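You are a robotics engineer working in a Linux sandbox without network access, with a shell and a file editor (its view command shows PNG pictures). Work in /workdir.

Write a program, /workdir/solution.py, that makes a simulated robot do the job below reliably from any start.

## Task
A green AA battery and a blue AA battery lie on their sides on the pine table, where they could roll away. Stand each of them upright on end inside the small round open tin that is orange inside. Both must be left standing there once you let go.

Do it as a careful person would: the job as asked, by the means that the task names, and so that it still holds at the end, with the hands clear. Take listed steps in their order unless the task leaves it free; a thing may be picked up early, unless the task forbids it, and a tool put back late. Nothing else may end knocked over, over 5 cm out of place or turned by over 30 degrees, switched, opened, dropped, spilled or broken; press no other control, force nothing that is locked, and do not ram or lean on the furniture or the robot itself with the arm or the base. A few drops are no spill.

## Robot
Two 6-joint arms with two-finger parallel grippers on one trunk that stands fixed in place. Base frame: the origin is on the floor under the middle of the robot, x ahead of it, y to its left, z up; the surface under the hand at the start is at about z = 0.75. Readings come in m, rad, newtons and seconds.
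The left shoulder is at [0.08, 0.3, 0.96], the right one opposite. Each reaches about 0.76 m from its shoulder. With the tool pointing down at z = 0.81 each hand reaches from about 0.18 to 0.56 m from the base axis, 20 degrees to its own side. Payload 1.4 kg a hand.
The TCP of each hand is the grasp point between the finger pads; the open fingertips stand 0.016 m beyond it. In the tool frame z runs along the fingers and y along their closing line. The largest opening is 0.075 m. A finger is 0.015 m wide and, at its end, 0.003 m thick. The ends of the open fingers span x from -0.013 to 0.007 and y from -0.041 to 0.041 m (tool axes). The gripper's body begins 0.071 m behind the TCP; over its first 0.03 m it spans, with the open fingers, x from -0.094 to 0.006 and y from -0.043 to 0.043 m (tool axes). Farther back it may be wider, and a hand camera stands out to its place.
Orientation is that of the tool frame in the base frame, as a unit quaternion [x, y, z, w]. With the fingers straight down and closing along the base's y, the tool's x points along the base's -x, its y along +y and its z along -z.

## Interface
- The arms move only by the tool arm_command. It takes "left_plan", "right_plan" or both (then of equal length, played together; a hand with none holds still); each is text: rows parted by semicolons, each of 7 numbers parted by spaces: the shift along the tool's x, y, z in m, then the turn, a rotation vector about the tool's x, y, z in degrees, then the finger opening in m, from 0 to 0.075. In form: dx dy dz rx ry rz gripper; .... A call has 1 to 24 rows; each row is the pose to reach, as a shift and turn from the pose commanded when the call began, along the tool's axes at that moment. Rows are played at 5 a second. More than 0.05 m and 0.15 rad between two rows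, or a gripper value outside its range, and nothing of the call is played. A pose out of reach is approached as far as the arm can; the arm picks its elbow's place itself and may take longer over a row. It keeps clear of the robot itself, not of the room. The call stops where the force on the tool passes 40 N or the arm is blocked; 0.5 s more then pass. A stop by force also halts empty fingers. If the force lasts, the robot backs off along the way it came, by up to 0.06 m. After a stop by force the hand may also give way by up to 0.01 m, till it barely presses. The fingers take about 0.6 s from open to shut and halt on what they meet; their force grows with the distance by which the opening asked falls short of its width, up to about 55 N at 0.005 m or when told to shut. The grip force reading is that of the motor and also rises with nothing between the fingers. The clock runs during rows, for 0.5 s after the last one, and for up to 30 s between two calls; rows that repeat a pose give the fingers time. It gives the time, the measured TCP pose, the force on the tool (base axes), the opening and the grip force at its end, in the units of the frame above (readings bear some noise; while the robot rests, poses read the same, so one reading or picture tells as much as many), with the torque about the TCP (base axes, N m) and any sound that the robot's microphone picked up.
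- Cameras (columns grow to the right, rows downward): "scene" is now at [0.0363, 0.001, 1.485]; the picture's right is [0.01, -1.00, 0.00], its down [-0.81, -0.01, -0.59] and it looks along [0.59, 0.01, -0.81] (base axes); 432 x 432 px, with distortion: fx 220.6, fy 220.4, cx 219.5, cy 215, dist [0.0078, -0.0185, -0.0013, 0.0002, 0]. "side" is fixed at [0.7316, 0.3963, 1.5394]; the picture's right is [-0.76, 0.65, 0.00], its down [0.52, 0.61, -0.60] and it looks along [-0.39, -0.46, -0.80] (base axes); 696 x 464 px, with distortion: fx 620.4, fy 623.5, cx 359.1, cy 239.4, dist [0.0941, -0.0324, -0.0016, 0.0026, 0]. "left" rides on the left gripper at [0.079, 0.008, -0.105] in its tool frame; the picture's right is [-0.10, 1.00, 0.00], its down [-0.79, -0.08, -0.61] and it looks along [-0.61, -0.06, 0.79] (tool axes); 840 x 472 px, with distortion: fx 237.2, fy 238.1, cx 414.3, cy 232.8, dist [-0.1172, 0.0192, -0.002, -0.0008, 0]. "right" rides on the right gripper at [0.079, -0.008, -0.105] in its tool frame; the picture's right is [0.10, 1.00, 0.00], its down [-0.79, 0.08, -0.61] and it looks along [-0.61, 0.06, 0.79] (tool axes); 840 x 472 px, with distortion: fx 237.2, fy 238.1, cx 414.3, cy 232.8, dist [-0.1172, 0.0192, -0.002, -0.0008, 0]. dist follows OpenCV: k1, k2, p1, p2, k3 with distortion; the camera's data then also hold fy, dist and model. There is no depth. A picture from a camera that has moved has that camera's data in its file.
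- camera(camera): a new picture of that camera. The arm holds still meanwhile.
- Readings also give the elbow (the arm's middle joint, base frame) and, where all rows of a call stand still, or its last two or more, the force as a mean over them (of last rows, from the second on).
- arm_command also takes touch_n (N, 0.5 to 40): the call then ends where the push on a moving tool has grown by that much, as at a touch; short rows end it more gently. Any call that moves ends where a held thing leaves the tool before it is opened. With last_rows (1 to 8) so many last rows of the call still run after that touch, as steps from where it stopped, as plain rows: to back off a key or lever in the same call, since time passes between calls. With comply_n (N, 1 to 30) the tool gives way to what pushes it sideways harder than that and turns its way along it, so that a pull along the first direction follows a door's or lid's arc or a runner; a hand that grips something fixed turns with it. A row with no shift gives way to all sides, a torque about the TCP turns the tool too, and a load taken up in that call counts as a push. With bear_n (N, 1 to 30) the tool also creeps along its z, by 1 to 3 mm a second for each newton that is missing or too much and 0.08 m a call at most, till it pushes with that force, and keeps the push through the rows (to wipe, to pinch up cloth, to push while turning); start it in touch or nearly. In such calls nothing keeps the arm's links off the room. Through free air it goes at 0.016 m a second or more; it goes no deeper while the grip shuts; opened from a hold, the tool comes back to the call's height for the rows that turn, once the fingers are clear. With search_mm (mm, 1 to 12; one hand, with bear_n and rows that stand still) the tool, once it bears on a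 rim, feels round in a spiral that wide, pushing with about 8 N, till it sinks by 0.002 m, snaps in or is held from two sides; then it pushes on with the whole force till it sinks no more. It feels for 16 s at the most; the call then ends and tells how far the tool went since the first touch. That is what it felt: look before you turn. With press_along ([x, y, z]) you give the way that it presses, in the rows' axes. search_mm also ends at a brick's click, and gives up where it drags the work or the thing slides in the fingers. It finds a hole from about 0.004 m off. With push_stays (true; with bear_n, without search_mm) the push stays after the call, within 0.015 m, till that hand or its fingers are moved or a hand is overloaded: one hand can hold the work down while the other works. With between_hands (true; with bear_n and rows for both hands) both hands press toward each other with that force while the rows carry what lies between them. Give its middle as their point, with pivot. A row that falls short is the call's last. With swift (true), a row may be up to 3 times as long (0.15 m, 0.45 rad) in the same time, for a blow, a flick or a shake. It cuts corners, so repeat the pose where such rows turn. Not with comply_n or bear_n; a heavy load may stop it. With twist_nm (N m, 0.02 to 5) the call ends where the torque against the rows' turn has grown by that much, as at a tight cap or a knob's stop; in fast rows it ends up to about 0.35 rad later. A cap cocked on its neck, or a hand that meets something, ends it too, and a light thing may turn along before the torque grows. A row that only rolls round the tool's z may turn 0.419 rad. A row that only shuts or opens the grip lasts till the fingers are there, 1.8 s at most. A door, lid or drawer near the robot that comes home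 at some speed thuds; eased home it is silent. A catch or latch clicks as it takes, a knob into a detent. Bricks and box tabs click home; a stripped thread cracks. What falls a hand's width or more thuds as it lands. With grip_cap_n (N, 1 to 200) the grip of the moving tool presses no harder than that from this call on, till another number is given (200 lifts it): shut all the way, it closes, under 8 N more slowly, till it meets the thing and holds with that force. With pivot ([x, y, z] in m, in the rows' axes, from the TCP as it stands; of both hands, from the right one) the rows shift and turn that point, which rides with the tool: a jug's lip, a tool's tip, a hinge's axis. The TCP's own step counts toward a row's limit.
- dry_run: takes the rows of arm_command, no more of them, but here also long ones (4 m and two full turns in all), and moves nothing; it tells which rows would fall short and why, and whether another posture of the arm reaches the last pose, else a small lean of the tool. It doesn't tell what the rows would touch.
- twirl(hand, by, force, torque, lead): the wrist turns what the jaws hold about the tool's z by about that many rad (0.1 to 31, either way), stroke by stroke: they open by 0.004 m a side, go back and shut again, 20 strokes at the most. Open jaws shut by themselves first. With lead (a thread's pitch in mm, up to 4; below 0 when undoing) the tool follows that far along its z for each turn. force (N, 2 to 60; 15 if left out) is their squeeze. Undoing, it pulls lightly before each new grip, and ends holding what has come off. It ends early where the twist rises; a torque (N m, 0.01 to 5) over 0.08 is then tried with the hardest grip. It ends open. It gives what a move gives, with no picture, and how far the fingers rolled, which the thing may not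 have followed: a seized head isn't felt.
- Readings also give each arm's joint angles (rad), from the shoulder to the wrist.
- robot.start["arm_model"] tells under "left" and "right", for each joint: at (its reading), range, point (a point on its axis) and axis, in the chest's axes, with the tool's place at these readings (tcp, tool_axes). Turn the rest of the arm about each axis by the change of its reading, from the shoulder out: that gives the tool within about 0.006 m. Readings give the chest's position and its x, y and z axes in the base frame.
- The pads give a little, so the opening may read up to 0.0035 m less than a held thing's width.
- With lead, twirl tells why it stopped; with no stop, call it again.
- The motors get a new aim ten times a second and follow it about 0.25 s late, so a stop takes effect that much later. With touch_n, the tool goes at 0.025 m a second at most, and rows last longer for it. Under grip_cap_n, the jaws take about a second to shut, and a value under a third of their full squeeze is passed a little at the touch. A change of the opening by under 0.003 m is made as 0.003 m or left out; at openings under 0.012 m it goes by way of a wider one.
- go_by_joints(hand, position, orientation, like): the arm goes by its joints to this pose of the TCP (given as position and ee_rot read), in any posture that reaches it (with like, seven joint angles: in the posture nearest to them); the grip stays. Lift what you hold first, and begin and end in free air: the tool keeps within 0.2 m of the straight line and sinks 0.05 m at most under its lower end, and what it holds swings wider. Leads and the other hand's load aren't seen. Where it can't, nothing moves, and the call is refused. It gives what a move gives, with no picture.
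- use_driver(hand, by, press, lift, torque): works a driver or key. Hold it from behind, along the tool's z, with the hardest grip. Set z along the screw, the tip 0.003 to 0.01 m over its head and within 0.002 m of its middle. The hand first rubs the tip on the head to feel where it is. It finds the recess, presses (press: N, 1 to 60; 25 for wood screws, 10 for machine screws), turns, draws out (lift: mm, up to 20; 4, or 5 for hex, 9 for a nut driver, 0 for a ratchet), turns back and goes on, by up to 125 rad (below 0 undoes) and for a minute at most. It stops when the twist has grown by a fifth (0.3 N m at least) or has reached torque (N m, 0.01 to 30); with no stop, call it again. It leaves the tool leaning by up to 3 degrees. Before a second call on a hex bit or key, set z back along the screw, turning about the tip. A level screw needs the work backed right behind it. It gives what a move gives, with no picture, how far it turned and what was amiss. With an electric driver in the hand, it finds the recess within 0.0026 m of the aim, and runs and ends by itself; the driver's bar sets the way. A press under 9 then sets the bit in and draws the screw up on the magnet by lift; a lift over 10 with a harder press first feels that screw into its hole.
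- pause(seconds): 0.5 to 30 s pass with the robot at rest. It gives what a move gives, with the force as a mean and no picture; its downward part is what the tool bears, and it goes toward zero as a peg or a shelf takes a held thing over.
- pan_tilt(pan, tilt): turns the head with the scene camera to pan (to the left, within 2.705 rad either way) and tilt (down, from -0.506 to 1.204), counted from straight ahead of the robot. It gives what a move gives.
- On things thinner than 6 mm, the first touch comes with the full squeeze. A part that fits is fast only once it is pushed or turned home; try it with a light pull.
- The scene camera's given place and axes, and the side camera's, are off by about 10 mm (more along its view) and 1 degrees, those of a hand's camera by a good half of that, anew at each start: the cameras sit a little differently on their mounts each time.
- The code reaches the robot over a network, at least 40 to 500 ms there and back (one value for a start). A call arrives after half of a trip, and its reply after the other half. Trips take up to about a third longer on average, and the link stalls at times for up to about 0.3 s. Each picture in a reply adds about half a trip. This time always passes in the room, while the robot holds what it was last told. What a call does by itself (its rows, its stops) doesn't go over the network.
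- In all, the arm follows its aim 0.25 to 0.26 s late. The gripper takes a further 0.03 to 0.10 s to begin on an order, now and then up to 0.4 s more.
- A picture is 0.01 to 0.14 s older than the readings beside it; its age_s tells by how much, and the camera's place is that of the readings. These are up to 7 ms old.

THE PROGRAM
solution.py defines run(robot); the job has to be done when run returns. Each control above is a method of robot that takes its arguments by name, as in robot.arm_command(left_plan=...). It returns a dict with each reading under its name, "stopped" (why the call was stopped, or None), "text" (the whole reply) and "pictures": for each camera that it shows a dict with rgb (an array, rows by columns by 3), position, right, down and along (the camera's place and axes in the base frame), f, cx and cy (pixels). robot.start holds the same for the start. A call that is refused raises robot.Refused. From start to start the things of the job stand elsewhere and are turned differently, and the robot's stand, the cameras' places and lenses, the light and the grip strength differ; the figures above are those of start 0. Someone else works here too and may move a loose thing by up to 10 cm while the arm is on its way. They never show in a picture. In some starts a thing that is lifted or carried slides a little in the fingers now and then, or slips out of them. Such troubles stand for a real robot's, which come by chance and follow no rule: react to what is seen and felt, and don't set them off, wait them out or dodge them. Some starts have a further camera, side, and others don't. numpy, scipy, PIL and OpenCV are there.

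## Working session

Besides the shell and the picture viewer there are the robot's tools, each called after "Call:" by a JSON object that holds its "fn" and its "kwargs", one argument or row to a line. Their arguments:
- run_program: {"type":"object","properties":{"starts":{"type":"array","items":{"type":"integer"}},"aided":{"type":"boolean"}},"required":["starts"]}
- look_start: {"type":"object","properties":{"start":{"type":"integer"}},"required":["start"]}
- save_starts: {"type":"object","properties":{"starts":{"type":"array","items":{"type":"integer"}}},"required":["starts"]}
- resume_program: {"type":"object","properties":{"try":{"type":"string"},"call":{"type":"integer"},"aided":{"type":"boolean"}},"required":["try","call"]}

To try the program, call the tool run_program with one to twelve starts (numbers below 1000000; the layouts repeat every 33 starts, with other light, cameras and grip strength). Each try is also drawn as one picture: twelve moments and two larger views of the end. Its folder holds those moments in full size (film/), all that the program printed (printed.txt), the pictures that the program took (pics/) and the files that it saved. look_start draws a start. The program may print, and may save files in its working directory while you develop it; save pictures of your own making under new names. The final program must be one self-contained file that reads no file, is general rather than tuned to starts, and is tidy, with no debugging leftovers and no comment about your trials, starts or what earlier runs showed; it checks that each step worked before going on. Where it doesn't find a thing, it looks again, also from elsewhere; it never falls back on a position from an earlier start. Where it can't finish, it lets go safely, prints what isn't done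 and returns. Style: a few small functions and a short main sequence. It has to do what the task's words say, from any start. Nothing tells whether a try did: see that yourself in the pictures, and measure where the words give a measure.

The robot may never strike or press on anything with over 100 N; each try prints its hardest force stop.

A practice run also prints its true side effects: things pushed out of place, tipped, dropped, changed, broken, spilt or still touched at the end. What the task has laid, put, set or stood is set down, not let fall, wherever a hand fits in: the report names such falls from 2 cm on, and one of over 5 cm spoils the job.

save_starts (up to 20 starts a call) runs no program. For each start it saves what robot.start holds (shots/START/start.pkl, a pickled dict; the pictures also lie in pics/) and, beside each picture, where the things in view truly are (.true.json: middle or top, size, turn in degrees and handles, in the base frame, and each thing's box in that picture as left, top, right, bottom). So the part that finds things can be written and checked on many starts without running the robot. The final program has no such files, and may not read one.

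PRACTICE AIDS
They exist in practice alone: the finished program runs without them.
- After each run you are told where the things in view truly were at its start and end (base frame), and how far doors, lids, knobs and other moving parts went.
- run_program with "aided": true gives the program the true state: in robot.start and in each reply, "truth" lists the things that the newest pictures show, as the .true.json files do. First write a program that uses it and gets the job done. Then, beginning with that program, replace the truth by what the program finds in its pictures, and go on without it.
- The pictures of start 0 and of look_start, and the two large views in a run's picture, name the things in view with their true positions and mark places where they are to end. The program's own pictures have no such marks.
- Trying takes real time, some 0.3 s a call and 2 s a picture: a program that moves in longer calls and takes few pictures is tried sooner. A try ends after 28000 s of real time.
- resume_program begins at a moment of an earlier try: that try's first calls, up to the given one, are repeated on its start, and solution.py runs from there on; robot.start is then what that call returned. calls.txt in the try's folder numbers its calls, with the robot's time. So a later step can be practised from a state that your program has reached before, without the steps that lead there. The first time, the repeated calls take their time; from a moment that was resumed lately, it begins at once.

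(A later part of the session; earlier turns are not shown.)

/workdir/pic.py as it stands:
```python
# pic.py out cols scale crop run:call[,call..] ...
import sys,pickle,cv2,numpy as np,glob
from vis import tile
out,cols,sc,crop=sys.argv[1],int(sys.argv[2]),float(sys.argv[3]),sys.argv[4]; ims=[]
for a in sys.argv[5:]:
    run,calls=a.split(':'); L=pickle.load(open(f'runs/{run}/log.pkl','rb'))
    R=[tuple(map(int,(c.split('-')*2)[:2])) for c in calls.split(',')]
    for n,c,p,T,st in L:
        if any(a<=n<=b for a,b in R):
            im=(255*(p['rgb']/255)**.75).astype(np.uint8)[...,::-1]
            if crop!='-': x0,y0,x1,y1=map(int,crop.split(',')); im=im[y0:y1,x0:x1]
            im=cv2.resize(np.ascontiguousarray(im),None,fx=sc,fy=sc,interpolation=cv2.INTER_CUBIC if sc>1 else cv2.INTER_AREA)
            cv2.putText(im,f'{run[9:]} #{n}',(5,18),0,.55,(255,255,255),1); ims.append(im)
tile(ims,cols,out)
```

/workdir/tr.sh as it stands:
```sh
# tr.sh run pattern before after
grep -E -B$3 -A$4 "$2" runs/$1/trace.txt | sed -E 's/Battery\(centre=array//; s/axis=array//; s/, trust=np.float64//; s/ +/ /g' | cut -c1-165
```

Call:
{"fn": "run_program", "kwargs": {
  "starts": [3,6,8,9,10,11,12,14],
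  "aided": true
}}

```text
start 3: the program ran to its end; ended at 176 s after 167 calls; force stops 0; side effects: none; picture: runs/013_start3/film.png
truly, at the start (base frame, m): rechargeable aa battery middle [0.455, 0.209, 0.757], turned 3.0 degrees; round pick tin middle [0.541, -0.02, 0.84], turned 0.0 degrees; rechargeable aa battery middle [0.537, -0.246, 0.757], turned -153.0 degrees; eraser middle [0.671, 0.2, 0.756], turned 0.0 degrees; lid middle [0.561, -0.02, 0.82], turned 0.0 degrees; tin of toffees middle [0.561, -0.02, 0.788], turned 0.0 degrees; pick tin lid middle [0.721, -0.2, 0.753], turned 0.0 degrees
truly, at the end (base frame, m): rechargeable aa battery middle [0.556, -0.019, 0.858], turned 120.0 degrees; round pick tin middle [0.539, -0.021, 0.84], turned 1.0 degrees; rechargeable aa battery middle [0.53, -0.017, 0.858], turned -137.0 degrees
The green battery stands in the tin.
The blue battery stands in the tin.

start 6: the program ran to its end; ended at 150 s after 140 calls; force stops 0; side effects: none; picture: runs/013_start6/film.png
truly, at the start (base frame, m): rechargeable aa battery middle [0.381, -0.001, 0.757], turned 49.0 degrees; round pick tin middle [0.52, -0.155, 0.84], turned 0.0 degrees; rechargeable aa battery middle [0.555, -0.299, 0.757], turned -129.0 degrees; lid middle [0.54, -0.155, 0.82], turned 0.0 degrees; tin of toffees middle [0.54, -0.155, 0.788], turned 0.0 degrees; pick tin lid middle [0.7, -0.335, 0.753], turned 0.0 degrees; eraser middle [0.65, 0.065, 0.756], turned 0.0 degrees
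truly, at the end (base frame, m): rechargeable aa battery middle [0.539, -0.164, 0.858], turned 160.0 degrees; round pick tin middle [0.52, -0.155, 0.84], turned 0.0 degrees; rechargeable aa battery middle [0.511, -0.15, 0.858], turned -157.0 degrees
The green battery stands in the tin.
The blue battery stands in the tin.

start 8: the program ran to its end; ended at 18 s after 48 calls; force stops 0; side effects: none; picture: runs/013_start8/film.png
truly, at the start (base frame, m): rechargeable aa battery middle [0.574, 0.313, 0.757], turned -156.0 degrees; round pick tin middle [0.52, 0.126, 0.84], turned 0.0 degrees; rechargeable aa battery middle [0.473, -0.067, 0.757], turned -158.0 degrees; pick tin lid middle [0.7, -0.054, 0.753], turned 0.0 degrees
truly, at the end (base frame, m): rechargeable aa battery middle [0.574, 0.313, 0.757], turned -156.0 degrees; round pick tin middle [0.52, 0.126, 0.84], turned 0.0 degrees; rechargeable aa battery middle [0.473, -0.067, 0.757], turned -158.0 degrees; pick tin lid middle [0.7, -0.054, 0.753], turned 0.0 degrees
0.0751 is not a number from 0 to 0.075
Setback: 0.0751 is not a number from 0 to 0.075
The left arm could not be parked: 0.0751 is not a number from 0 to 0.075
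The right arm could not be parked: 0.0751 is not a number from 0 to 0.075
Setback: 0.0751 is not a number from 0 to 0.075
The left arm could not be parked: 0.0751 is not a number from 0 to 0.075
The right arm could not be parked: 0.0751 is not a number from 0 to 0.075
Setback: 0.0751 is not a number from 0 to 0.075
The left arm could not be parked: 0.0751 is not a number from 0 to 0.075
The right arm could not be parked: 0.0751 is not a number from 0 to 0.075
Setback: 0.0751 is not a number from 0 to 0.075
The left arm could not be parked: 0.0751 is not a number from 0 to 0.075
The right arm could not be parked: 0.0751 is not a number from 0 to 0.075
Setback: 0.0751 is not a number from 0 to 0.075
The left arm could not be parked: 0.0751 is not a number from 0 to 0.075
The right arm could not be parked: 0.0751 is not a number from 0 to 0.075
Setback: 0.0751 is not a number from 0 to 0.075
The left arm could not be parked: 0.0751 is not a number from 0 to 0.075
The right arm could not be parked: 0.0751 is not a number from 0 to 0.075
Setback: 0.0751 is not a number from 0 to 0.075
The left arm could not be parked: 0.0751 is not a number from 0 to 0.075
The right arm could not be parked: 0.0751 is not a number from 0 to 0.075
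Setback: 0.0751 is not a number from 0 to 0.075
The left arm could not be parked: 0.0751 is not a number from 0 to 0.075
The right arm could not be parked: 0.0751 is not a number from 0 to 0.075
Setback: 0.0751 is not a number from 0 to 0.075
The left arm could not be parked: 0.0751 is not a number from 0 to 0.075
The right arm could not be parked: 0.0751 is not a number from 0 to 0.075
Setback: 0.0751 is not a number from 0 to 0.075
The left arm could not be parked: 0.0751 is not a number from 0 to 0.075
The right arm could not be parked: 0.0751 is not a number from 0 to 0.075
Setback: 0.0751 is not a number from 0 to 0.075
The left arm could not be parked: 0.0751 is not a number from 0 to 0.075
The right arm could not be parked: 0.0751 is not a number from 0 to 0.075
Setback: 0.0751 is not a number from 0 to 0.075
The left arm could not be parked: 0.0751 is not a number from 0 to 0.075
The right arm could not be parked: 0.0751 is not a number from 0 to 0.075
Not done: the green battery is not seen standing in the tin.
Not done: the blue battery is not seen standing in the tin.

start 9: the program ran to its end; ended at 147 s after 163 calls; force stops 0; side effects: none; picture: runs/013_start9/film.png
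truly, at the start (base frame, m): rechargeable aa battery middle [0.343, 0.314, 0.757], turned -13.0 degrees; round pick tin middle [0.52, 0.163, 0.84], turned 0.0 degrees; rechargeable aa battery middle [0.557, -0.026, 0.757], turned -95.0 degrees; lid middle [0.54, 0.163, 0.82], turned 0.0 degrees; tin of toffees middle [0.54, 0.163, 0.788], turned 0.0 degrees; eraser middle [0.65, 0.383, 0.756], turned 0.0 degrees; pick tin lid middle [0.7, -0.017, 0.753], turned 0.0 degrees
truly, at the end (base frame, m): rechargeable aa battery middle [0.545, 0.162, 0.858], turned 92.0 degrees; round pick tin middle [0.52, 0.163, 0.84], turned 0.0 degrees; rechargeable aa battery middle [0.428, 0.131, 0.757], turned 94.0 degrees
Setback: stopped in row 1 (left hand): the held thing left the tool; the commanded pose is now the measured one
Setback: the blue battery is not where it was
Setback: stopped (right hand): the held thing left the tool; the commanded pose is now the measured one
Setback: the battery is out of reach
Setback: the battery is out of reach
Setback: the battery is out of reach
Setback: the battery is out of reach
Setback: the battery is out of reach
Setback: the battery is out of reach
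The green battery stands in the tin.
Not done: the blue battery is not seen standing in the tin.

start 10: the program ran to its end; ended at 3 s after 48 calls; force stops 0; side effects: none; picture: runs/013_start10/film.png
truly, at the start (base frame, m): rechargeable aa battery middle [0.513, 0.299, 0.757], turned 175.0 degrees; round pick tin middle [0.52, 0.061, 0.84], turned 0.0 degrees; rechargeable aa battery middle [0.308, -0.149, 0.757], turned 36.0 degrees; lid middle [0.54, 0.061, 0.82], turned 0.0 degrees; eraser middle [0.65, 0.281, 0.756], turned 0.0 degrees; tin of toffees middle [0.54, 0.061, 0.788], turned 0.0 degrees; pick tin lid middle [0.7, -0.119, 0.753], turned 0.0 degrees
truly, at the end (base frame, m): rechargeable aa battery middle [0.513, 0.299, 0.757], turned 175.0 degrees; round pick tin middle [0.52, 0.061, 0.84], turned 0.0 degrees; rechargeable aa battery middle [0.308, -0.149, 0.757], turned 36.0 degrees; lid middle [0.54, 0.061, 0.82], turned 0.0 degrees; eraser middle [0.65, 0.281, 0.756], turned 0.0 degrees; tin of toffees middle [0.54, 0.061, 0.788], turned 0.0 degrees; pick tin lid middle [0.7, -0.119, 0.753], turned 0.0 degrees
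0.0751 is not a number from 0 to 0.075
Setback: 0.0751 is not a number from 0 to 0.075
The left arm could not be parked: 0.0751 is not a number from 0 to 0.075
The right arm could not be parked: 0.0751 is not a number from 0 to 0.075
Setback: 0.0751 is not a number from 0 to 0.075
The left arm could not be parked: 0.0751 is not a number from 0 to 0.075
The right arm could not be parked: 0.0751 is not a number from 0 to 0.075
Setback: 0.0751 is not a number from 0 to 0.075
The left arm could not be parked: 0.0751 is not a number from 0 to 0.075
The right arm could not be parked: 0.0751 is not a number from 0 to 0.075
Setback: 0.0751 is not a number from 0 to 0.075
The left arm could not be parked: 0.0751 is not a number from 0 to 0.075
The right arm could not be parked: 0.0751 is not a number from 0 to 0.075
Setback: 0.0751 is not a number from 0 to 0.075
The left arm could not be parked: 0.0751 is not a number from 0 to 0.075
The right arm could not be parked: 0.0751 is not a number from 0 to 0.075
Setback: 0.0751 is not a number from 0 to 0.075
The left arm could not be parked: 0.0751 is not a number from 0 to 0.075
The right arm could not be parked: 0.0751 is not a number from 0 to 0.075
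Setback: 0.0751 is not a number from 0 to 0.075
The left arm could not be parked: 0.0751 is not a number from 0 to 0.075
The right arm could not be parked: 0.0751 is not a number from 0 to 0.075
Setback: 0.0751 is not a number from 0 to 0.075
The left arm could not be parked: 0.0751 is not a number from 0 to 0.075
The right arm could not be parked: 0.0751 is not a number from 0 to 0.075
Setback: 0.0751 is not a number from 0 to 0.075
The left arm could not be parked: 0.0751 is not a number from 0 to 0.075
The right arm could not be parked: 0.0751 is not a number from 0 to 0.075
Setback: 0.0751 is not a number from 0 to 0.075
The left arm could not be parked: 0.0751 is not a number from 0 to 0.075
The right arm could not be parked: 0.0751 is not a number from 0 to 0.075
Setback: 0.0751 is not a number from 0 to 0.075
The left arm could not be parked: 0.0751 is not a number from 0 to 0.075
The right arm could not be parked: 0.0751 is not a number from 0 to 0.075
Setback: 0.0751 is not a number from 0 to 0.075
The left arm could not be parked: 0.0751 is not a number from 0 to 0.075
The right arm could not be parked: 0.0751 is not a number from 0 to 0.075
Not done: the green battery is not seen standing in the tin.
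Not done: the blue battery is not seen standing in the tin.

start 11: the program ran to its end; ended at 52 s after 56 calls; force stops 0; side effects: none; picture: runs/013_start11/film.png
truly, at the start (base frame, m): rechargeable aa battery middle [0.591, 0.172, 0.757], turned 113.0 degrees; round pick tin middle [0.552, -0.02, 0.84], turned 0.0 degrees; rechargeable aa battery middle [0.525, -0.197, 0.757], turned -142.0 degrees; eraser middle [0.682, 0.2, 0.756], turned 0.0 degrees; lid middle [0.572, -0.02, 0.82], turned 0.0 degrees; tin of toffees middle [0.572, -0.02, 0.788], turned 0.0 degrees; pick tin lid middle [0.732, -0.2, 0.753], turned 0.0 degrees
truly, at the end (base frame, m): rechargeable aa battery middle [0.572, -0.021, 0.858], turned 71.0 degrees; round pick tin middle [0.552, -0.02, 0.84], turned 0.0 degrees; rechargeable aa battery middle [0.525, -0.197, 0.757], turned -142.0 degrees
The green battery stands in the tin.
The blue battery stands in the tin.

start 12: the program crashed; ended at 174 s after 164 calls; force stops 0; side effects: none; picture: runs/013_start12/film.png
truly, at the start (base frame, m): rechargeable aa battery middle [0.342, 0.175, 0.757], turned 157.0 degrees; round pick tin middle [0.462, 0.08, 0.84], turned 45.0 degrees; rechargeable aa battery middle [0.596, -0.156, 0.757], turned -128.0 degrees; eraser middle [0.398, 0.327, 0.756], turned 45.0 degrees; lid middle [0.476, 0.094, 0.82], turned 45.0 degrees; tin of toffees middle [0.476, 0.094, 0.788], turned 45.0 degrees; pick tin lid middle [0.716, 0.08, 0.753], turned 45.0 degrees
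truly, at the end (base frame, m): rechargeable aa battery middle [0.334, 0.278, 0.757], turned -111.0 degrees; round pick tin middle [0.462, 0.08, 0.84], turned 45.0 degrees; rechargeable aa battery middle [0.596, -0.156, 0.757], turned -128.0 degrees; eraser middle [0.398, 0.327, 0.756], turned 45.0 degrees; lid middle [0.476, 0.094, 0.82], turned 45.0 degrees; tin of toffees middle [0.476, 0.094, 0.788], turned 45.0 degrees; pick tin lid middle [0.716, 0.08, 0.753], turned 45.0 degrees
Setback: the green battery is not where it was
Setback: the green battery could not be lined up with the tin
Traceback (most recent call last):
  File "solution.py", line 833, in run
    try: _run(_Proxy(robot))
         ~~~~^^^^^^^^^^^^^^^
  File "solution.py", line 780, in run
    standing = attempt(robot, arms, colour, standing, tries[colour])
  File "solution.py", line 760, in attempt
    return transfer(scene, arms, colour, battery, slot)
  File "solution.py", line 712, in transfer
    return seen_standing(scene, grip.arm, stand(scene, colour, grip, slot))
                                          ~~~~~^^^^^^^^^^^^^^^^^^^^^^^^^^^
  File "solution.py", line 675, in stand
    position, tin = line_up(scene, colour, grip, slot)
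                    ~~~~~~~^^^^^^^^^^^^^^^^^^^^^^^^^^^
  File "solution.py", line 650, in line_up
    battery, fit = find_held(view, colour, grip), fit_tin(view, tin, tin + scene.lid - scene.tin)
                                                  ~~~~~~~^^^^^^^^^^^^^^^^^^^^^^^^^^^^^^^^^^^^^^^^
  File "solution.py", line 265, in fit_tin
    log("tin", np.round(x, 4), good[:len(small)].mean(), good[len(small):].mean(), draw=(view, outline(x), good))
    ~~~^^^^^^^^^^^^^^^^^^^^^^^^^^^^^^^^^^^^^^^^^^^^^^^^^^^^^^^^^^^^^^^^^^^^^^^^^^^^^^^^^^^^^^^^^^^^^^^^^^^^^^^^^^
  File "solution.py", line 807, in log
    for p, g in zip(uv, good): cv2.circle(im, tuple(((p - [x0, y0] + .5) * 2).astype(int).tolist()), 1, (255, 255, 0) if g else (255, 0, 255), -1)
                               ~~~~~~~~~~^^^^^^^^^^^^^^^^^^^^^^^^^^^^^^^^^^^^^^^^^^^^^^^^^^^^^^^^^^^^^^^^^^^^^^^^^^^^^^^^^^^^^^^^^^^^^^^^^^^^^^^^^
cv2.error: OpenCV(4.12.0) :-1: error: (-5:Bad argument) in function 'circle'
> Overload resolution failed:
>  - Can't parse 'center'. Sequence item with index 1 has a wrong type
>  - Can't parse 'center'. Sequence item with index 1 has a wrong type

start 14: the program ran to its end; ended at 5 s after 48 calls; force stops 0; side effects: none; picture: runs/013_start14/film.png
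truly, at the start (base frame, m): rechargeable aa battery middle [0.526, 0.153, 0.757], turned -49.0 degrees; round pick tin middle [0.52, -0.135, 0.84], turned 0.0 degrees; rechargeable aa battery middle [0.488, -0.454, 0.757], turned 6.0 degrees; lid middle [0.54, -0.135, 0.82], turned 0.0 degrees; tin of toffees middle [0.54, -0.135, 0.788], turned 0.0 degrees; pick tin lid middle [0.7, -0.315, 0.753], turned 0.0 degrees; eraser middle [0.65, 0.085, 0.756], turned 0.0 degrees
truly, at the end (base frame, m): rechargeable aa battery middle [0.526, 0.153, 0.757], turned -49.0 degrees; round pick tin middle [0.52, -0.135, 0.84], turned 0.0 degrees; rechargeable aa battery middle [0.488, -0.454, 0.757], turned 6.0 degrees; lid middle [0.54, -0.135, 0.82], turned 0.0 degrees; tin of toffees middle [0.54, -0.135, 0.788], turned 0.0 degrees; pick tin lid middle [0.7, -0.315, 0.753], turned 0.0 degrees; eraser middle [0.65, 0.085, 0.756], turned 0.0 degrees
0.0751 is not a number from 0 to 0.075
Setback: 0.0751 is not a number from 0 to 0.075
The left arm could not be parked: 0.0751 is not a number from 0 to 0.075
The right arm could not be parked: 0.0751 is not a number from 0 to 0.075
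Setback: 0.0751 is not a number from 0 to 0.075
The left arm could not be parked: 0.0751 is not a number from 0 to 0.075
The right arm could not be parked: 0.0751 is not a number from 0 to 0.075
Setback: 0.0751 is not a number from 0 to 0.075
The left arm could not be parked: 0.0751 is not a number from 0 to 0.075
The right arm could not be parked: 0.0751 is not a number from 0 to 0.075
Setback: 0.0751 is not a number from 0 to 0.075
The left arm could not be parked: 0.0751 is not a number from 0 to 0.075
The right arm could not be parked: 0.0751 is not a number from 0 to 0.075
Setback: 0.0751 is not a number from 0 to 0.075
The left arm could not be parked: 0.0751 is not a number from 0 to 0.075
The right arm could not be parked: 0.0751 is not a number from 0 to 0.075
Setback: 0.0751 is not a number from 0 to 0.075
The left arm could not be parked: 0.0751 is not a number from 0 to 0.075
The right arm could not be parked: 0.0751 is not a number from 0 to 0.075
Setback: 0.0751 is not a number from 0 to 0.075
The left arm could not be parked: 0.0751 is not a number from 0 to 0.075
The right arm could not be parked: 0.0751 is not a number from 0 to 0.075
Setback: 0.0751 is not a number from 0 to 0.075
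The left arm could not be parked: 0.0751 is not a number from 0 to 0.075
The right arm could not be parked: 0.0751 is not a number from 0 to 0.075
Setback: 0.0751 is not a number from 0 to 0.075
The left arm could not be parked: 0.0751 is not a number from 0 to 0.075
The right arm could not be parked: 0.0751 is not a number from 0 to 0.075
Setback: 0.0751 is not a number from 0 to 0.075
The left arm could not be parked: 0.0751 is not a number from 0 to 0.075
The right arm could not be parked: 0.0751 is not a number from 0 to 0.075
Setback: 0.0751 is not a number from 0 to 0.075
The left arm could not be parked: 0.0751 is not a number from 0 to 0.075
The right arm could not be parked: 0.0751 is not a number from 0 to 0.075
Setback: 0.0751 is not a number from 0 to 0.075
The left arm could not be parked: 0.0751 is not a number from 0 to 0.075
The right arm could not be parked: 0.0751 is not a number from 0 to 0.075
Not done: the green battery is not seen standing in the tin.
Not done: the blue battery is not seen standing in the tin.
```

```bash
cd /workdir; grep -H upright runs/013_*/trace.txt | sed -E 's/np.float64//g; s/array//g'; sh tr.sh 013_start12 "^(plan|seen|down|over|tin|PRINT|battery|travel)" 0 0 | grep -v '^--'
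```

```text
runs/013_start11/trace.txt:upright ('green', np.float32(0.95), ([ 0.0197, -0.0002,  0.0002])) ('blue', np.float32(0.51), ([-0.0197,  0.0084, -0.0017]))
runs/013_start3/trace.txt:upright ('green', np.float32(0.94), ([ 0.0301, -0.0094, -0.0007])) ('blue', np.float32(0.54), ([-0.0314,  0.0204, -0.0039]))
runs/013_start3/trace.txt:upright ('green', np.float32(1.07), ([0.0216, 0.0049, 0.0029])) ('blue', np.float32(0.93), ([-0.0064,  0.0045,  0.0009]))
runs/013_start6/trace.txt:upright ('green', np.float32(1.05), ([0.0095, 0.0004, 0.0009])) ('blue', np.float32(0.19), ([ 0.0008,  0.0067, -0.0003]))
runs/013_start6/trace.txt:upright ('green', np.float32(1.06), ([ 0.0195, -0.0096,  0.0013])) ('blue', np.float32(0.89), ([0.0031, 0.0105, 0.001 ]))
runs/013_start9/trace.txt:upright ('green', np.float32(0.92), ([ 0.0252, -0.0013,  0.002 ])) ('blue', np.float32(0.11), ([ 0.0068, -0.0013,  0.0007]))
battery green ([0.3608, 0.176 , 0.7571]), ([-0.8812, 0.4727, 0. ]), trust=np.float32(0.19498557), score=np.float32(1.0836705))
plan left (-15, 0, -1) ([0.3 , 0.24 , 0.7571]), ([-0.0163, 0.9999, 0. ]), trust=0.0, score=0.0)
travel left 0.09 0.025
seen ([0.3398, 0.175 , 0.7615]), ([-0.9141, 0.4055, 0. ]), trust=np.float32(0.76120603), score=np.float32(1.4405339))
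seen ([0.3534, 0.2015, 0.7583]), ([-0.8425, 0.5387, 0. ]), trust=np.float32(0.9283526), score=np.float32(0.48882908))
PRINT Setback: the green battery is not where it was
battery green ([0.3626, 0.2365, 0.7571]), ([-0.2067, -0.9784, 0. ]), trust=np.float32(0.22317398), score=np.float32(1.2797346))
plan left (25, 8, 1) None
travel left 0.04 0.025
seen ([0.34 , 0.2295, 0.7617]), ([-0.2396, -0.9709, 0. ]), trust=np.float32(0.5092832), score=np.float32(1.5276351))
seen ([0.339 , 0.2281, 0.7612]), ([-0.2287, -0.9735, 0. ]), trust=np.float32(0.9280542), score=np.float32(1.7577885))
seen ([0.3389, 0.2277, 0.7599]), ([-0.2253, -0.9743, 0. ]), trust=np.float32(1.3897753), score=np.float32(1.7573203))
down ([0.3387, 0.2284, 0.758 ]), ([-0.2251, -0.9743, 0. ]), trust=np.float32(1.6806809), score=np.float32(1.5567377)) 0.7549
travel left 0.06 0.0151
tin [-0.0235 0.0047 0.0061 -0.0386 -0.0216 0.0024 0.0005] 0.4107 0.34
tin [-0.0178 -0.0015 0.0048 0.0059 -0.0243 0.0005 0.0013] 0.5714 0.43
over [-2.6055 -7.9626 -0.1106] 0.0595 [ 0.0269 -0.0258 0.0005] 0.81153727 [ 0.0358 -0.0002 0.0264]
tin [-0.0012 -0.0008 0.001 0.0108 0.0112 0.0052 -0.0011] 0.5357 0.17
tin [-0.0014 -0.0009 0.0011 0.0114 0.0093 0.0054 -0.0013] 0.5357 0.16
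tin [ 0.0007 -0.0113 0. 0.0915 -0.021 -0.0015 -0.0183] 0.3214 0.15
tin [ 0.0066 -0.0038 0.0206 0.0773 0.0257 -0.0021 -0.0014] 0.1607 0.05
tin [0. 0. 0. 0. 0. 0. 0.] 0.0536 0.0
tin [-0.0011 0.0134 0.0597 0.054 -0.2531 -0.0005 -0.0003] 0.1607 0.0
tin [ 0.0209 -0.0074 0.0316 0.0365 -0.0773 0.0014 -0.0006] 0.0714 0.02
travel left 0.04 0.0036
PRINT Setback: the green battery could not be lined up with the tin
battery green ([0.3926, 0.245 , 0.7571]), ([-0.1504, -0.9886, 0. ]), trust=np.float32(0.26890552), score=np.float32(1.225835))
plan left (15, 0, -1) ([0.33 , 0.27 , 0.7571]), ([-0.3643, -0.9313, 0. ]), trust=0.0, score=0.0)
travel left 0.09 0.025
seen ([0.3684, 0.2446, 0.7613]), ([-0.2284, -0.9736, 0. ]), trust=np.float32(0.5199568), score=np.float32(1.6566696))
seen ([0.3682, 0.2426, 0.7644]), ([-0.2385, -0.9711, 0. ]), trust=np.float32(1.040093), score=np.float32(1.5986583))
seen ([0.3683, 0.2428, 0.7627]), ([-0.2352, -0.9719, 0. ]), trust=np.float32(1.4834976), score=np.float32(1.6175556))
down ([0.3689, 0.2442, 0.7569]), ([-0.2374, -0.9714, 0. ]), trust=np.float32(1.9255642), score=np.float32(1.5754007)) 0.7547
travel left 0.025 0.025
plan left (25, 0, 1) None
travel left 0.04 0.025
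seen ([0.3319, 0.2668, 0.7603]), ([-0.3966, -0.918 , 0. ]), trust=np.float32(0.1712954), score=np.float32(1.53876))
seen ([0.3317, 0.2659, 0.7618]), ([-0.3659, -0.9306, 0. ]), trust=np.float32(0.5689155), score=np.float32(1.7930565))
seen ([0.3314, 0.266 , 0.7602]), ([-0.3769, -0.9263, 0. ]), trust=np.float32(0.7858057), score=np.float32(1.5836104))
down ([0.3307, 0.2669, 0.7575]), ([-0.3924, -0.9198, 0. ]), trust=np.float32(1.1528823), score=np.float32(1.5956022)) 0.7541
travel left 0.04 0.0151
tin [-0.0278 0.0142 -0.0009 0.0036 0.0041 0.0029 -0.0015] 0.125 0.14
tin [-0.0155 0.0011 0.0031 0.0234 -0.0307 0.0074 -0.0017] 0.5714 0.39
over [-2.3725 -9.8382 -0.3037] 0.0606 [ 0.0282 -0.0262 0.0003] 0.8455503 [0.037 0.0004 0.0243]
tin [ 0.0045 0.0042 -0.009 -0.0411 0.0936 -0.0016 0.001 ] 0.0536 0.09
tin [ 0.0022 -0.0017 -0.0143 -0.01 -0.0259 -0.0094 -0.0038] 0.2143 0.1
travel left 0.06 0.025
```

```bash
cd /workdir; sh tr.sh 013_start9 "^(plan|seen|down|over|tin|PRINT|battery|travel|set)|stopped" 0 0 | grep -v '^--'; sh tr.sh 013_start9 "left the tool" 6 6
```

```text
battery green ([0.3348, 0.3229, 0.7571]), ([ 0.9786, -0.2059, 0. ]), trust=np.float32(0.33942163), score=np.float32(1.0502715))
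plan left (15, 0, 1) ([0.36 , 0.39 , 0.7571]), ([ 0.9731, -0.2303, 0. ]), trust=0.0, score=0.0)
travel left 0.06 0.025
seen ([0.34 , 0.3138, 0.7615]), ([ 0.9842, -0.177 , 0. ]), trust=np.float32(0.61186326), score=np.float32(1.523732))
seen ([0.3391, 0.3115, 0.7621]), ([ 0.9835, -0.1807, 0. ]), trust=np.float32(0.9792359), score=np.float32(1.4999331))
seen ([0.339 , 0.3111, 0.7613]), ([ 0.9854, -0.1704, 0. ]), trust=np.float32(1.3511021), score=np.float32(1.5752678))
down ([0.3396, 0.3119, 0.7567]), ([ 0.9828, -0.1845, 0. ]), trust=np.float32(1.5627521), score=np.float32(1.3622413)) 0.7537
travel left 0.0143 0.0143
 #33 l t29.7 [0.3662 0.3878 0.8129] lag [0. 0. 0.] [0. 0. 0.] F[0.3, 0.5, -0.2] w0.0 stopped in row 1 (left hand): the held thing left the tool; the commanded pose i
PRINT Setback: stopped in row 1 (left hand): the held thing left the tool; the commanded pose is now the measured one
battery green ([0.3731, 0.3962, 0.7571]), ([ 0.9943, -0.1066, 0. ]), trust=np.float32(0.31471276), score=np.float32(1.1209501))
plan left (25, 0, 1) None
travel left 0.09 0.025
seen ([0.3811, 0.3915, 0.7611]), ([ 0.999 , -0.0451, 0. ]), trust=np.float32(0.5571152), score=np.float32(1.3571976))
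seen ([0.3816, 0.388 , 0.7603]), ([ 0.9978, -0.0668, 0. ]), trust=np.float32(0.7641157), score=np.float32(1.4630561))
seen ([0.3802, 0.3874, 0.7588]), ([ 0.9981, -0.0618, 0. ]), trust=np.float32(1.1685139), score=np.float32(1.5812972))
down ([0.3803, 0.3888, 0.7561]), ([ 0.9955, -0.0952, 0. ]), trust=np.float32(1.7581633), score=np.float32(1.3417432)) 0.753
travel left 0.04 0.0151
tin [ 0.0069 -0.0194 0.0082 -0.0454 -0.017 -0.0011 -0.001 ] 0.8393 0.75
over [-4.3703 -5.3561 0.169 ] 0.061 [ 0.0517 -0.0262 0.0021] 0.8446562 [ 0.0354 -0.0012 0.0265]
tin [-0.0006 0.0008 -0.0001 -0.0436 -0.0191 -0.0012 -0.0008] 0.8929 0.51
over [ 0.4732 -1.1099 0.0576] 0.0542 [ 0.0038 -0.0018 0.0002] 0.8009809 [ 0.0349 -0.0014 0.0261]
set [-0.0025 0.0009 -0.0006]
tin [ 0.0004 -0.0008 0.0011 -0.043 -0.0145 -0.0023 -0.0007] 0.75 0.82
battery blue ([ 0.5546, -0.0093, 0.7571]), ([-0.0356, -0.9994, 0. ]), trust=np.float32(0.049405456), score=np.float32(1.1385595))
plan right (-38, 0, -1) ([0.48 , 0. , 0.7571]), ([ 0.3508, -0.9365, 0. ]), trust=0.0, score=0.0)
travel right 0.025 0.025
seen ([ 0.5603, -0.0334, 0.7534]), ([-0.0818, -0.9966, 0. ]), trust=np.float32(0.40142977), score=np.float32(1.3924))
seen ([ 0.5629, -0.0221, 0.7596]), ([-0.0544, -0.9985, 0. ]), trust=np.float32(0.11576408), score=np.float32(0.17679669))
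PRINT Setback: the blue battery is not where it was
battery blue ([0.4898, 0.0283, 0.7571]), ([ 0.0091, -1. , 0. ]), trust=np.float32(0.08781612), score=np.float32(1.1580782))
plan right (-28, 0, -1) ([0.42 , 0.03 , 0.7571]), ([ 0.4619, -0.8869, 0. ]), trust=0.0, score=0.0)
travel right 0.025 0.025
seen ([0.4912, 0.0067, 0.7582]), ([-0.0457, -0.999 , 0. ]), trust=np.float32(0.47256947), score=np.float32(1.5665443))
seen ([0.4905, 0.01 , 0.7567]), ([-0.059 , -0.9983, 0. ]), trust=np.float32(0.5749986), score=np.float32(1.0515405))
seen ([0.4899, 0.0115, 0.7563]), ([-0.0337, -0.9994, 0. ]), trust=np.float32(0.5318543), score=np.float32(0.8292688))
down ([0.4904, 0.0131, 0.7546]), ([-0.0483, -0.9988, 0. ]), trust=np.float32(0.3646031), score=np.float32(0.5360529)) 0.7556
travel right 0.025 0.025
plan right (25, 0, 1) None
travel right 0.025 0.025
seen ([0.4228, 0.0384, 0.7614]), ([ 0.4481, -0.894 , 0. ]), trust=np.float32(0.27952194), score=np.float32(1.4611039))
seen ([0.4214, 0.0409, 0.7616]), ([ 0.4404, -0.8978, 0. ]), trust=np.float32(0.5906997), score=np.float32(1.4930379))
seen ([0.4217, 0.041 , 0.7612]), ([ 0.4429, -0.8966, 0. ]), trust=np.float32(0.88948333), score=np.float32(1.4998405))
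down ([0.423 , 0.0415, 0.7588]), ([ 0.4543, -0.8908, 0. ]), trust=np.float32(1.1511563), score=np.float32(1.4648384)) 0.7565
travel right 0.04 0.015
 #147 r t132.0 [0.4324 0.061 0.906 ] lag [0. 0. 0.] [0. 0. 0.] F[-0.9, 0.0, -0.4] w0.0 stopped (right hand): the held thing left the tool; the commanded pose is now 
PRINT Setback: stopped (right hand): the held thing left the tool; the commanded pose is now the measured one
battery blue ([0.4235, 0.1437, 0.7571]), ([-0.0838, 0.9965, 0. ]), trust=np.float32(0.06331527), score=np.float32(1.0946425))
PRINT Setback: the battery is out of reach
battery blue ([0.4248, 0.1439, 0.7571]), ([-0.1252, 0.9921, 0. ]), trust=np.float32(0.07846832), score=np.float32(1.1103519))
PRINT Setback: the battery is out of reach
battery blue ([0.4255, 0.1423, 0.7571]), ([-0.1065, 0.9943, 0. ]), trust=np.float32(0.073153615), score=np.float32(1.1306937))
PRINT Setback: the battery is out of reach
battery blue ([0.4237, 0.1447, 0.7571]), ([-0.0893, 0.996 , 0. ]), trust=np.float32(0.0657078), score=np.float32(1.0936433))
PRINT Setback: the battery is out of reach
battery blue ([0.4244, 0.1437, 0.7571]), ([-0.1274, 0.9918, 0. ]), trust=np.float32(0.079255104), score=np.float32(1.0979662))
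PRINT Setback: the battery is out of reach
battery blue ([0.426 , 0.1424, 0.7571]), ([-0.0627, 0.998 , 0. ]), trust=np.float32(0.0856154), score=np.float32(1.123011))
PRINT Setback: the battery is out of reach
PRINT The green battery stands in the tin.
PRINT Not done: the blue battery is not seen standing in the tin.
 #29 pic left [[0.343, 0.314, 0.757] y-13.0 t0] [[0.557, -0.026, 0.757] y-95.0 t0]
down ([0.3396, 0.3119, 0.7567]), ([ 0.9828, -0.1845, 0. ]), trust=np.float32(1.5627521), score=np.float32(1.3622413)) 0.7537
 #30 l t26.6 [0.3451 0.308 0.7646] lag [ 3.2 -1.5 14.9] [-0.3 -0.5 0.1] F[0.4, -0.3, 8.5] w0.0129 
 #31 l t27.7 [0.3417 0.3072 0.8048] lag [-3.4 -0.8 -4.8] [-0.4 0.5 0. ] F[1.1, 0.3, -3.0] w0.0129 
travel left 0.0143 0.0143
 #32 l t28.6 [0.3666 0.3873 0.8145] lag [ 0.7 -1.3 1.2] [-0.1 -0.6 0.4] F[-6.9, -1.3, -0.1] w0.0143 
 #33 l t29.7 [0.3662 0.3878 0.8129] lag [0. 0. 0.] [0. 0. 0.] F[0.3, 0.5, -0.2] w0.0 stopped in row 1 (left hand): the held thing left the tool; the commanded pose i
PRINT Setback: stopped in row 1 (left hand): the held thing left the tool; the commanded pose is now the measured one
 #34 l t31.3 [0.3636 0.3864 0.8626] lag [-2.6 -1.4 -5.3] [-0.1 0.9 -0.1] F[-3.6, -0.3, -1.4] w0.0 
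 #35 l t32.2 [0.3641 0.3869 0.9831] lag [0.8 0.1 1.1] [-0.3 -0.7 0.5] F[-1.1, 0.0, -0.6] w0.0 
 #36 l t33.7 [0.1353 0.5091 0.9897] lag [-0. 2.3 -0.3] [ 0.1 0.4 -0.2] F[2.3, 5.3, 2.8] w0.0 
 #38 pic scene [[0.383, 0.389, 0.757] y-6.0 t5] [[0.557, -0.026, 0.757] y-95.0 t0]
scene [0.535 0.175 0.829] [0.515 0.1736 0.829 ] [0.9998 0.0191 0. ] 0.7704 303
battery green ([0.3731, 0.3962, 0.7571]), ([ 0.9943, -0.1066, 0. ]), trust=np.float32(0.31471276), score=np.float32(1.1209501))
--
 #143 pic right [[0.545, 0.162, 0.858] y109.0 t90] [[0.422, 0.041, 0.757] y-62.0 t91]
down ([0.423 , 0.0415, 0.7588]), ([ 0.4543, -0.8908, 0. ]), trust=np.float32(1.1511563), score=np.float32(1.4648384)) 0.7565
 #144 r t128.4 [0.426 0.0268 0.7685] lag [-0.3 1. 20.3] [ 1.4 0.9 -0. ] F[-6.0, -3.8, 5.7] w0.0129 
 #145 r t129.8 [0.424 0.0251 0.8063] lag [-2. -1.7 -7.2] [0. 1.1 0. ] F[-1.4, -1.5, -2.1] w0.0129 
travel right 0.04 0.015
 #146 r t130.7 [0.4217 0.0227 0.8174] lag [-2.6 -1.7 -8.6] [-0.4 0.9 -0.2] F[6.0, 3.1, -3.2] w0.0129 
 #147 r t132.0 [0.4324 0.061 0.906 ] lag [0. 0. 0.] [0. 0. 0.] F[-0.9, 0.0, -0.4] w0.0 stopped (right hand): the held thing left the tool; the commanded pose is now 
PRINT Setback: stopped (right hand): the held thing left the tool; the commanded pose is now the measured one
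 #148 r t133.7 [0.4319 0.0594 0.9518] lag [-0.5 -1.6 -9.2] [-0.7 0.9 -0. ] F[-1.2, -0.4, -2.9] w0.0 
 #149 r t134.7 [0.4315 0.0592 0.9941] lag [-0.7 -0.2 2.3] [ 0.4 -0.7 0.1] F[-8.0, -4.9, -3.4] w0.0 
 #150 r t136.0 [ 0.4331 -0.37 0.9983] lag [ 5.1 -1.6 -2.3] [-0.2 -0.4 -0.4] F[5.9, -2.7, 2.9] w0.0 
 #151 r t137.4 [ 0.1374 -0.5102 0.9897] lag [ 2.1 -3.6 -0.3] [-0.5 -0.2 -0.3] F[1.4, -1.4, 0.8] w0.0 
 #153 pic scene [[0.545, 0.162, 0.858] y92.0 t90] [[0.428, 0.131, 0.757] y94.0 t48]
scene [0.53 0.18 0.829] [0.5125 0.175 0.829 ] [0.9998 0.0173 0. ] 0.7657 340
```

```bash
cd /workdir; sh tr.sh 013_start12 "not where it was" 12 0; sh tr.sh 013_start9 "not where it was" 12 0; sh tr.sh 013_start12 "^over" 4 14 | head -40; ls runs/013_start12
```

```text
battery green ([0.3608, 0.176 , 0.7571]), ([-0.8812, 0.4727, 0. ]), trust=np.float32(0.19498557), score=np.float32(1.0836705))
plan left (-15, 0, -1) ([0.3 , 0.24 , 0.7571]), ([-0.0163, 0.9999, 0. ]), trust=0.0, score=0.0)
 #11 l t14.3 [0.1358 0.5086 0.9889] lag [ 0.5 1.8 -1.1] [ 0.1 0.3 -0.2] F[1.3, 2.7, 1.2] w0.038 
travel left 0.09 0.025
 #12 l t15.8 [0.3157 0.4152 0.9285] lag [2.4 1.4 3.4] [ 0.4 -0.9 0.3] F[-1.8, 0.5, 1.5] w0.038 
 #13 l t17.3 [0.3478 0.187 0.9636] lag [ 0.6 0.5 -3.9] [0. 0.3 0.3] F[2.8, 0.1, -0.6] w0.038 
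 #14 l t18.5 [0.3511 0.1853 0.8309] lag [ 3.9 -1.2 3.4] [-0.6 -0.9 0.3] F[0.3, -0.1, 3.0] w0.038 
 #15 pic left [[0.342, 0.175, 0.757] y157.0 t0] [[0.596, -0.156, 0.757] y-128.0 t0]
seen ([0.3398, 0.175 , 0.7615]), ([-0.9141, 0.4055, 0. ]), trust=np.float32(0.76120603), score=np.float32(1.4405339))
 #16 l t20.2 [0.3361 0.1769 0.8066] lag [ 2.3 -0.2 3.3] [-0.6 -0.3 -0. ] F[1.0, 0.7, 1.5] w0.038 
 #17 pic left [[0.34, 0.233, 0.757] y-102.0 t35] [[0.596, -0.156, 0.757] y-128.0 t0]
seen ([0.3534, 0.2015, 0.7583]), ([-0.8425, 0.5387, 0. ]), trust=np.float32(0.9283526), score=np.float32(0.48882908))
PRINT Setback: the green battery is not where it was
scene [0.53 0.175 0.829] [0.5136 0.175 0.829 ] [0.9998 0.0186 0. ] 0.7682 313
battery blue ([ 0.5546, -0.0093, 0.7571]), ([-0.0356, -0.9994, 0. ]), trust=np.float32(0.049405456), score=np.float32(1.1385595))
plan right (-38, 0, -1) ([0.48 , 0. , 0.7571]), ([ 0.3508, -0.9365, 0. ]), trust=0.0, score=0.0)
 #84 r t76.5 [ 0.136 -0.5081 0.9893] lag [ 0.7 -1.5 -0.7] [-0.2 0.4 -0.2] F[-0.7, 0.0, 0.0] w0.0381 
travel right 0.025 0.025
 #85 r t77.8 [ 0.445 -0.439 0.9388] lag [-1.4 1.7 2.3] [-0. -0.3 0.1] F[-7.6, 4.8, -2.3] w0.0381 
 #86 r t79.2 [ 0.5539 -0.0261 0.8323] lag [-3.7 6.1 5.1] [ 0.3 -0.2 0.5] F[3.9, 1.8, 0.3] w0.0381 
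 #87 pic right [[0.545, 0.162, 0.858] y109.0 t90] [[0.557, -0.026, 0.757] y-95.0 t0]
seen ([ 0.5603, -0.0334, 0.7534]), ([-0.0818, -0.9966, 0. ]), trust=np.float32(0.40142977), score=np.float32(1.3924))
 #88 r t80.4 [ 0.5643 -0.0466 0.8023] lag [1. 1.1 8.9] [ 0.3 -0.4 0.4] F[-6.6, -1.8, 1.5] w0.0381 
 #89 pic right [[0.545, 0.162, 0.858] y109.0 t90] [[0.489, 0.016, 0.757] y-92.0 t56]
seen ([ 0.5629, -0.0221, 0.7596]), ([-0.0544, -0.9985, 0. ]), trust=np.float32(0.11576408), score=np.float32(0.17679669))
PRINT Setback: the blue battery is not where it was
tin [-0.0235 0.0047 0.0061 -0.0386 -0.0216 0.0024 0.0005] 0.4107 0.34
 #50 l t55.1 [0.4397 0.1128 0.9396] lag [ -4.7 2.6 -11.5] [ 0.7 1.4 -0.1] F[0.3, -0.2, -4.2] w0.013 
 #51 pic left [[0.449, 0.109, 0.915] y-33.0 t90] [[0.596, -0.156, 0.757] y-128.0 t0]
tin [-0.0178 -0.0015 0.0048 0.0059 -0.0243 0.0005 0.0013] 0.5714 0.43
over [-2.6055 -7.9626 -0.1106] 0.0595 [ 0.0269 -0.0258 0.0005] 0.81153727 [ 0.0358 -0.0002 0.0264]
 #52 l t57.0 [0.4671 0.087 0.9473] lag [-4.2 2.5 -3.3] [ 0.3 0.9 -0.1] F[-4.9, 3.3, 0.0] w0.013 
 #53 pic left [[0.481, 0.083, 0.925] y160.0 t98] [[0.596, -0.156, 0.757] y-128.0 t0]
tin [-0.0012 -0.0008 0.001 0.0108 0.0112 0.0052 -0.0011] 0.5357 0.17
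 #54 l t58.8 [0.4681 0.0865 0.9511] lag [ -3.2 2. -11.5] [ 0.5 1.3 -0.1] F[-0.6, 0.2, -4.2] w0.013 
 #55 pic left [[0.481, 0.083, 0.928] y161.0 t97] [[0.596, -0.156, 0.757] y-128.0 t0]
tin [-0.0014 -0.0009 0.0011 0.0114 0.0093 0.0054 -0.0013] 0.5357 0.16
 #56 l t60.5 [0.4684 0.0868 0.9661] lag [-2.9 2.3 -8.5] [ 0.3 0.9 -0.1] F[0.4, 0.0, -1.5] w0.013 
 #57 pic left [[0.481, 0.083, 0.943] y160.0 t98] [[0.596, -0.156, 0.757] y-128.0 t0]
tin [ 0.0007 -0.0113 0. 0.0915 -0.021 -0.0015 -0.0183] 0.3214 0.15
 #58 l t62.2 [0.4683 0.0856 0.9773] lag [-3. 1.1 -9.3] [ 0.5 1. -0.1] F[0.1, 0.3, -4.3] w0.013 
 #59 pic left [[0.481, 0.082, 0.954] y161.0 t98] [[0.596, -0.156, 0.757] y-128.0 t0]
tin [ 0.0066 -0.0038 0.0206 0.0773 0.0257 -0.0021 -0.0014] 0.1607 0.05
 #60 l t64.0 [0.469 0.0853 0.9894] lag [-2.3 0.8 -9.2] [0.4 0.9 0. ] F[0.0, 0.6, -3.2] w0.013 
 #61 pic left [[0.482, 0.081, 0.967] y161.0 t98] [[0.596, -0.156, 0.757] y-128.0 t0]
--
tin [-0.0278 0.0142 -0.0009 0.0036 0.0041 0.0029 -0.0015] 0.125 0.14
 #145 l t152.2 [0.4405 0.1094 0.9394] lag [ -4.1 2.4 -11.7] [0.8 1.1 0.1] F[2.7, -1.6, -3.3] w0.013 
 #146 pic left [[0.449, 0.106, 0.915] y-58.0 t90] [[0.596, -0.156, 0.757] y-128.0 t0]
tin [-0.0155 0.0011 0.0031 0.0234 -0.0307 0.0074 -0.0017] 0.5714 0.39
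over [-2.3725 -9.8382 -0.3037] 0.0606 [ 0.0282 -0.0262 0.0003] 0.8455503 [0.037 0.0004 0.0243]
 #147 l t154.2 [0.4711 0.0829 0.9497] lag [-1.8 2.1 -0.2] [-0.2 0.4 -0.1] F[-1.2, 1.1, 2.1] w0.013 
 #148 pic left [[0.484, 0.08, 0.927] y164.0 t90] [[0.596, -0.156, 0.757] y-128.0 t0]
tin [ 0.0045 0.0042 -0.009 -0.0411 0.0936 -0.0016 0.001 ] 0.0536 0.09
 #149 l t155.9 [0.4691 0.0829 0.9496] lag [ -3.8 2.1 -12.3] [ 0.4 1.5 -0.2] F[-0.1, 2.3, -4.5] w0.013 
 #150 pic left [[0.482, 0.08, 0.928] y165.0 t90] [[0.596, -0.156, 0.757] y-128.0 t0]
tin [ 0.0022 -0.0017 -0.0143 -0.01 -0.0259 -0.0094 -0.0038] 0.2143 0.1
travel left 0.06 0.025
 #151 l t158.0 [0.4682 0.0844 0.982 ] lag [-1.2 0.8 -7.7] [ 0.2 0.5 -0.1] F[-0.6, 0.5, -2.6] w0.013 
 #152 l t159.4 [0.4009 0.1695 0.9845] lag [-1.5 0.2 -7.4] [-0. 1.1 -0. ] F[0.7, 0.4, -3.8] w0.013 
 #153 l t160.6 [0.3239 0.2542 0.9539] lag [-0.1 -0.3 -0.3] [-0.7 0.1 0.6] F[-1.6, 2.4, -0.1] w0.013 
 #154 l t161.8 [0.3252 0.2511 0.8152] lag [ 1.2 -3.4 1. ] [-1. -0.4 0.3] F[-2.1, 1.5, 2.0] w0.013 
 #155 l t163.0 [0.3243 0.2526 0.796 ] lag [ 0.3 -2. 1.9] [-0.9 -0.4 0.1] F[-1.2, -1.0, 3.0] w0.013 
 #156 l t164.0 [0.3225 0.2545 0.7824] lag [-1.1 -2. 1.1] [-0.8 0.1 0.1] F[-2.4, 1.1, 2.4] w0.013 
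 #157 l t164.9 [0.3224 0.2545 0.7775] lag [-1.2 -2. 0.2] [-0.8 0.2 0.2] F[-0.8, 0.7, 0.9] w0.013 
calls.txt
d000_mount.png
d010_scene.png
d023_scene.png
d049_tin.png
d051_tin.png
d053_tin.png
d055_tin.png
d057_tin.png
d059_tin.png
d063_tin.png
d065_tin.png
d085_scene.png
d144_tin.png
d146_tin.png
d148_tin.png
film
film.png
log.pkl
pics
printed.txt
solution.py
trace.txt
```

```bash
cd /workdir; python3 pic.py v/a.png 2 0.9 - 013_start12:49,51,53,57,144,148
```

```text
(no output)
```

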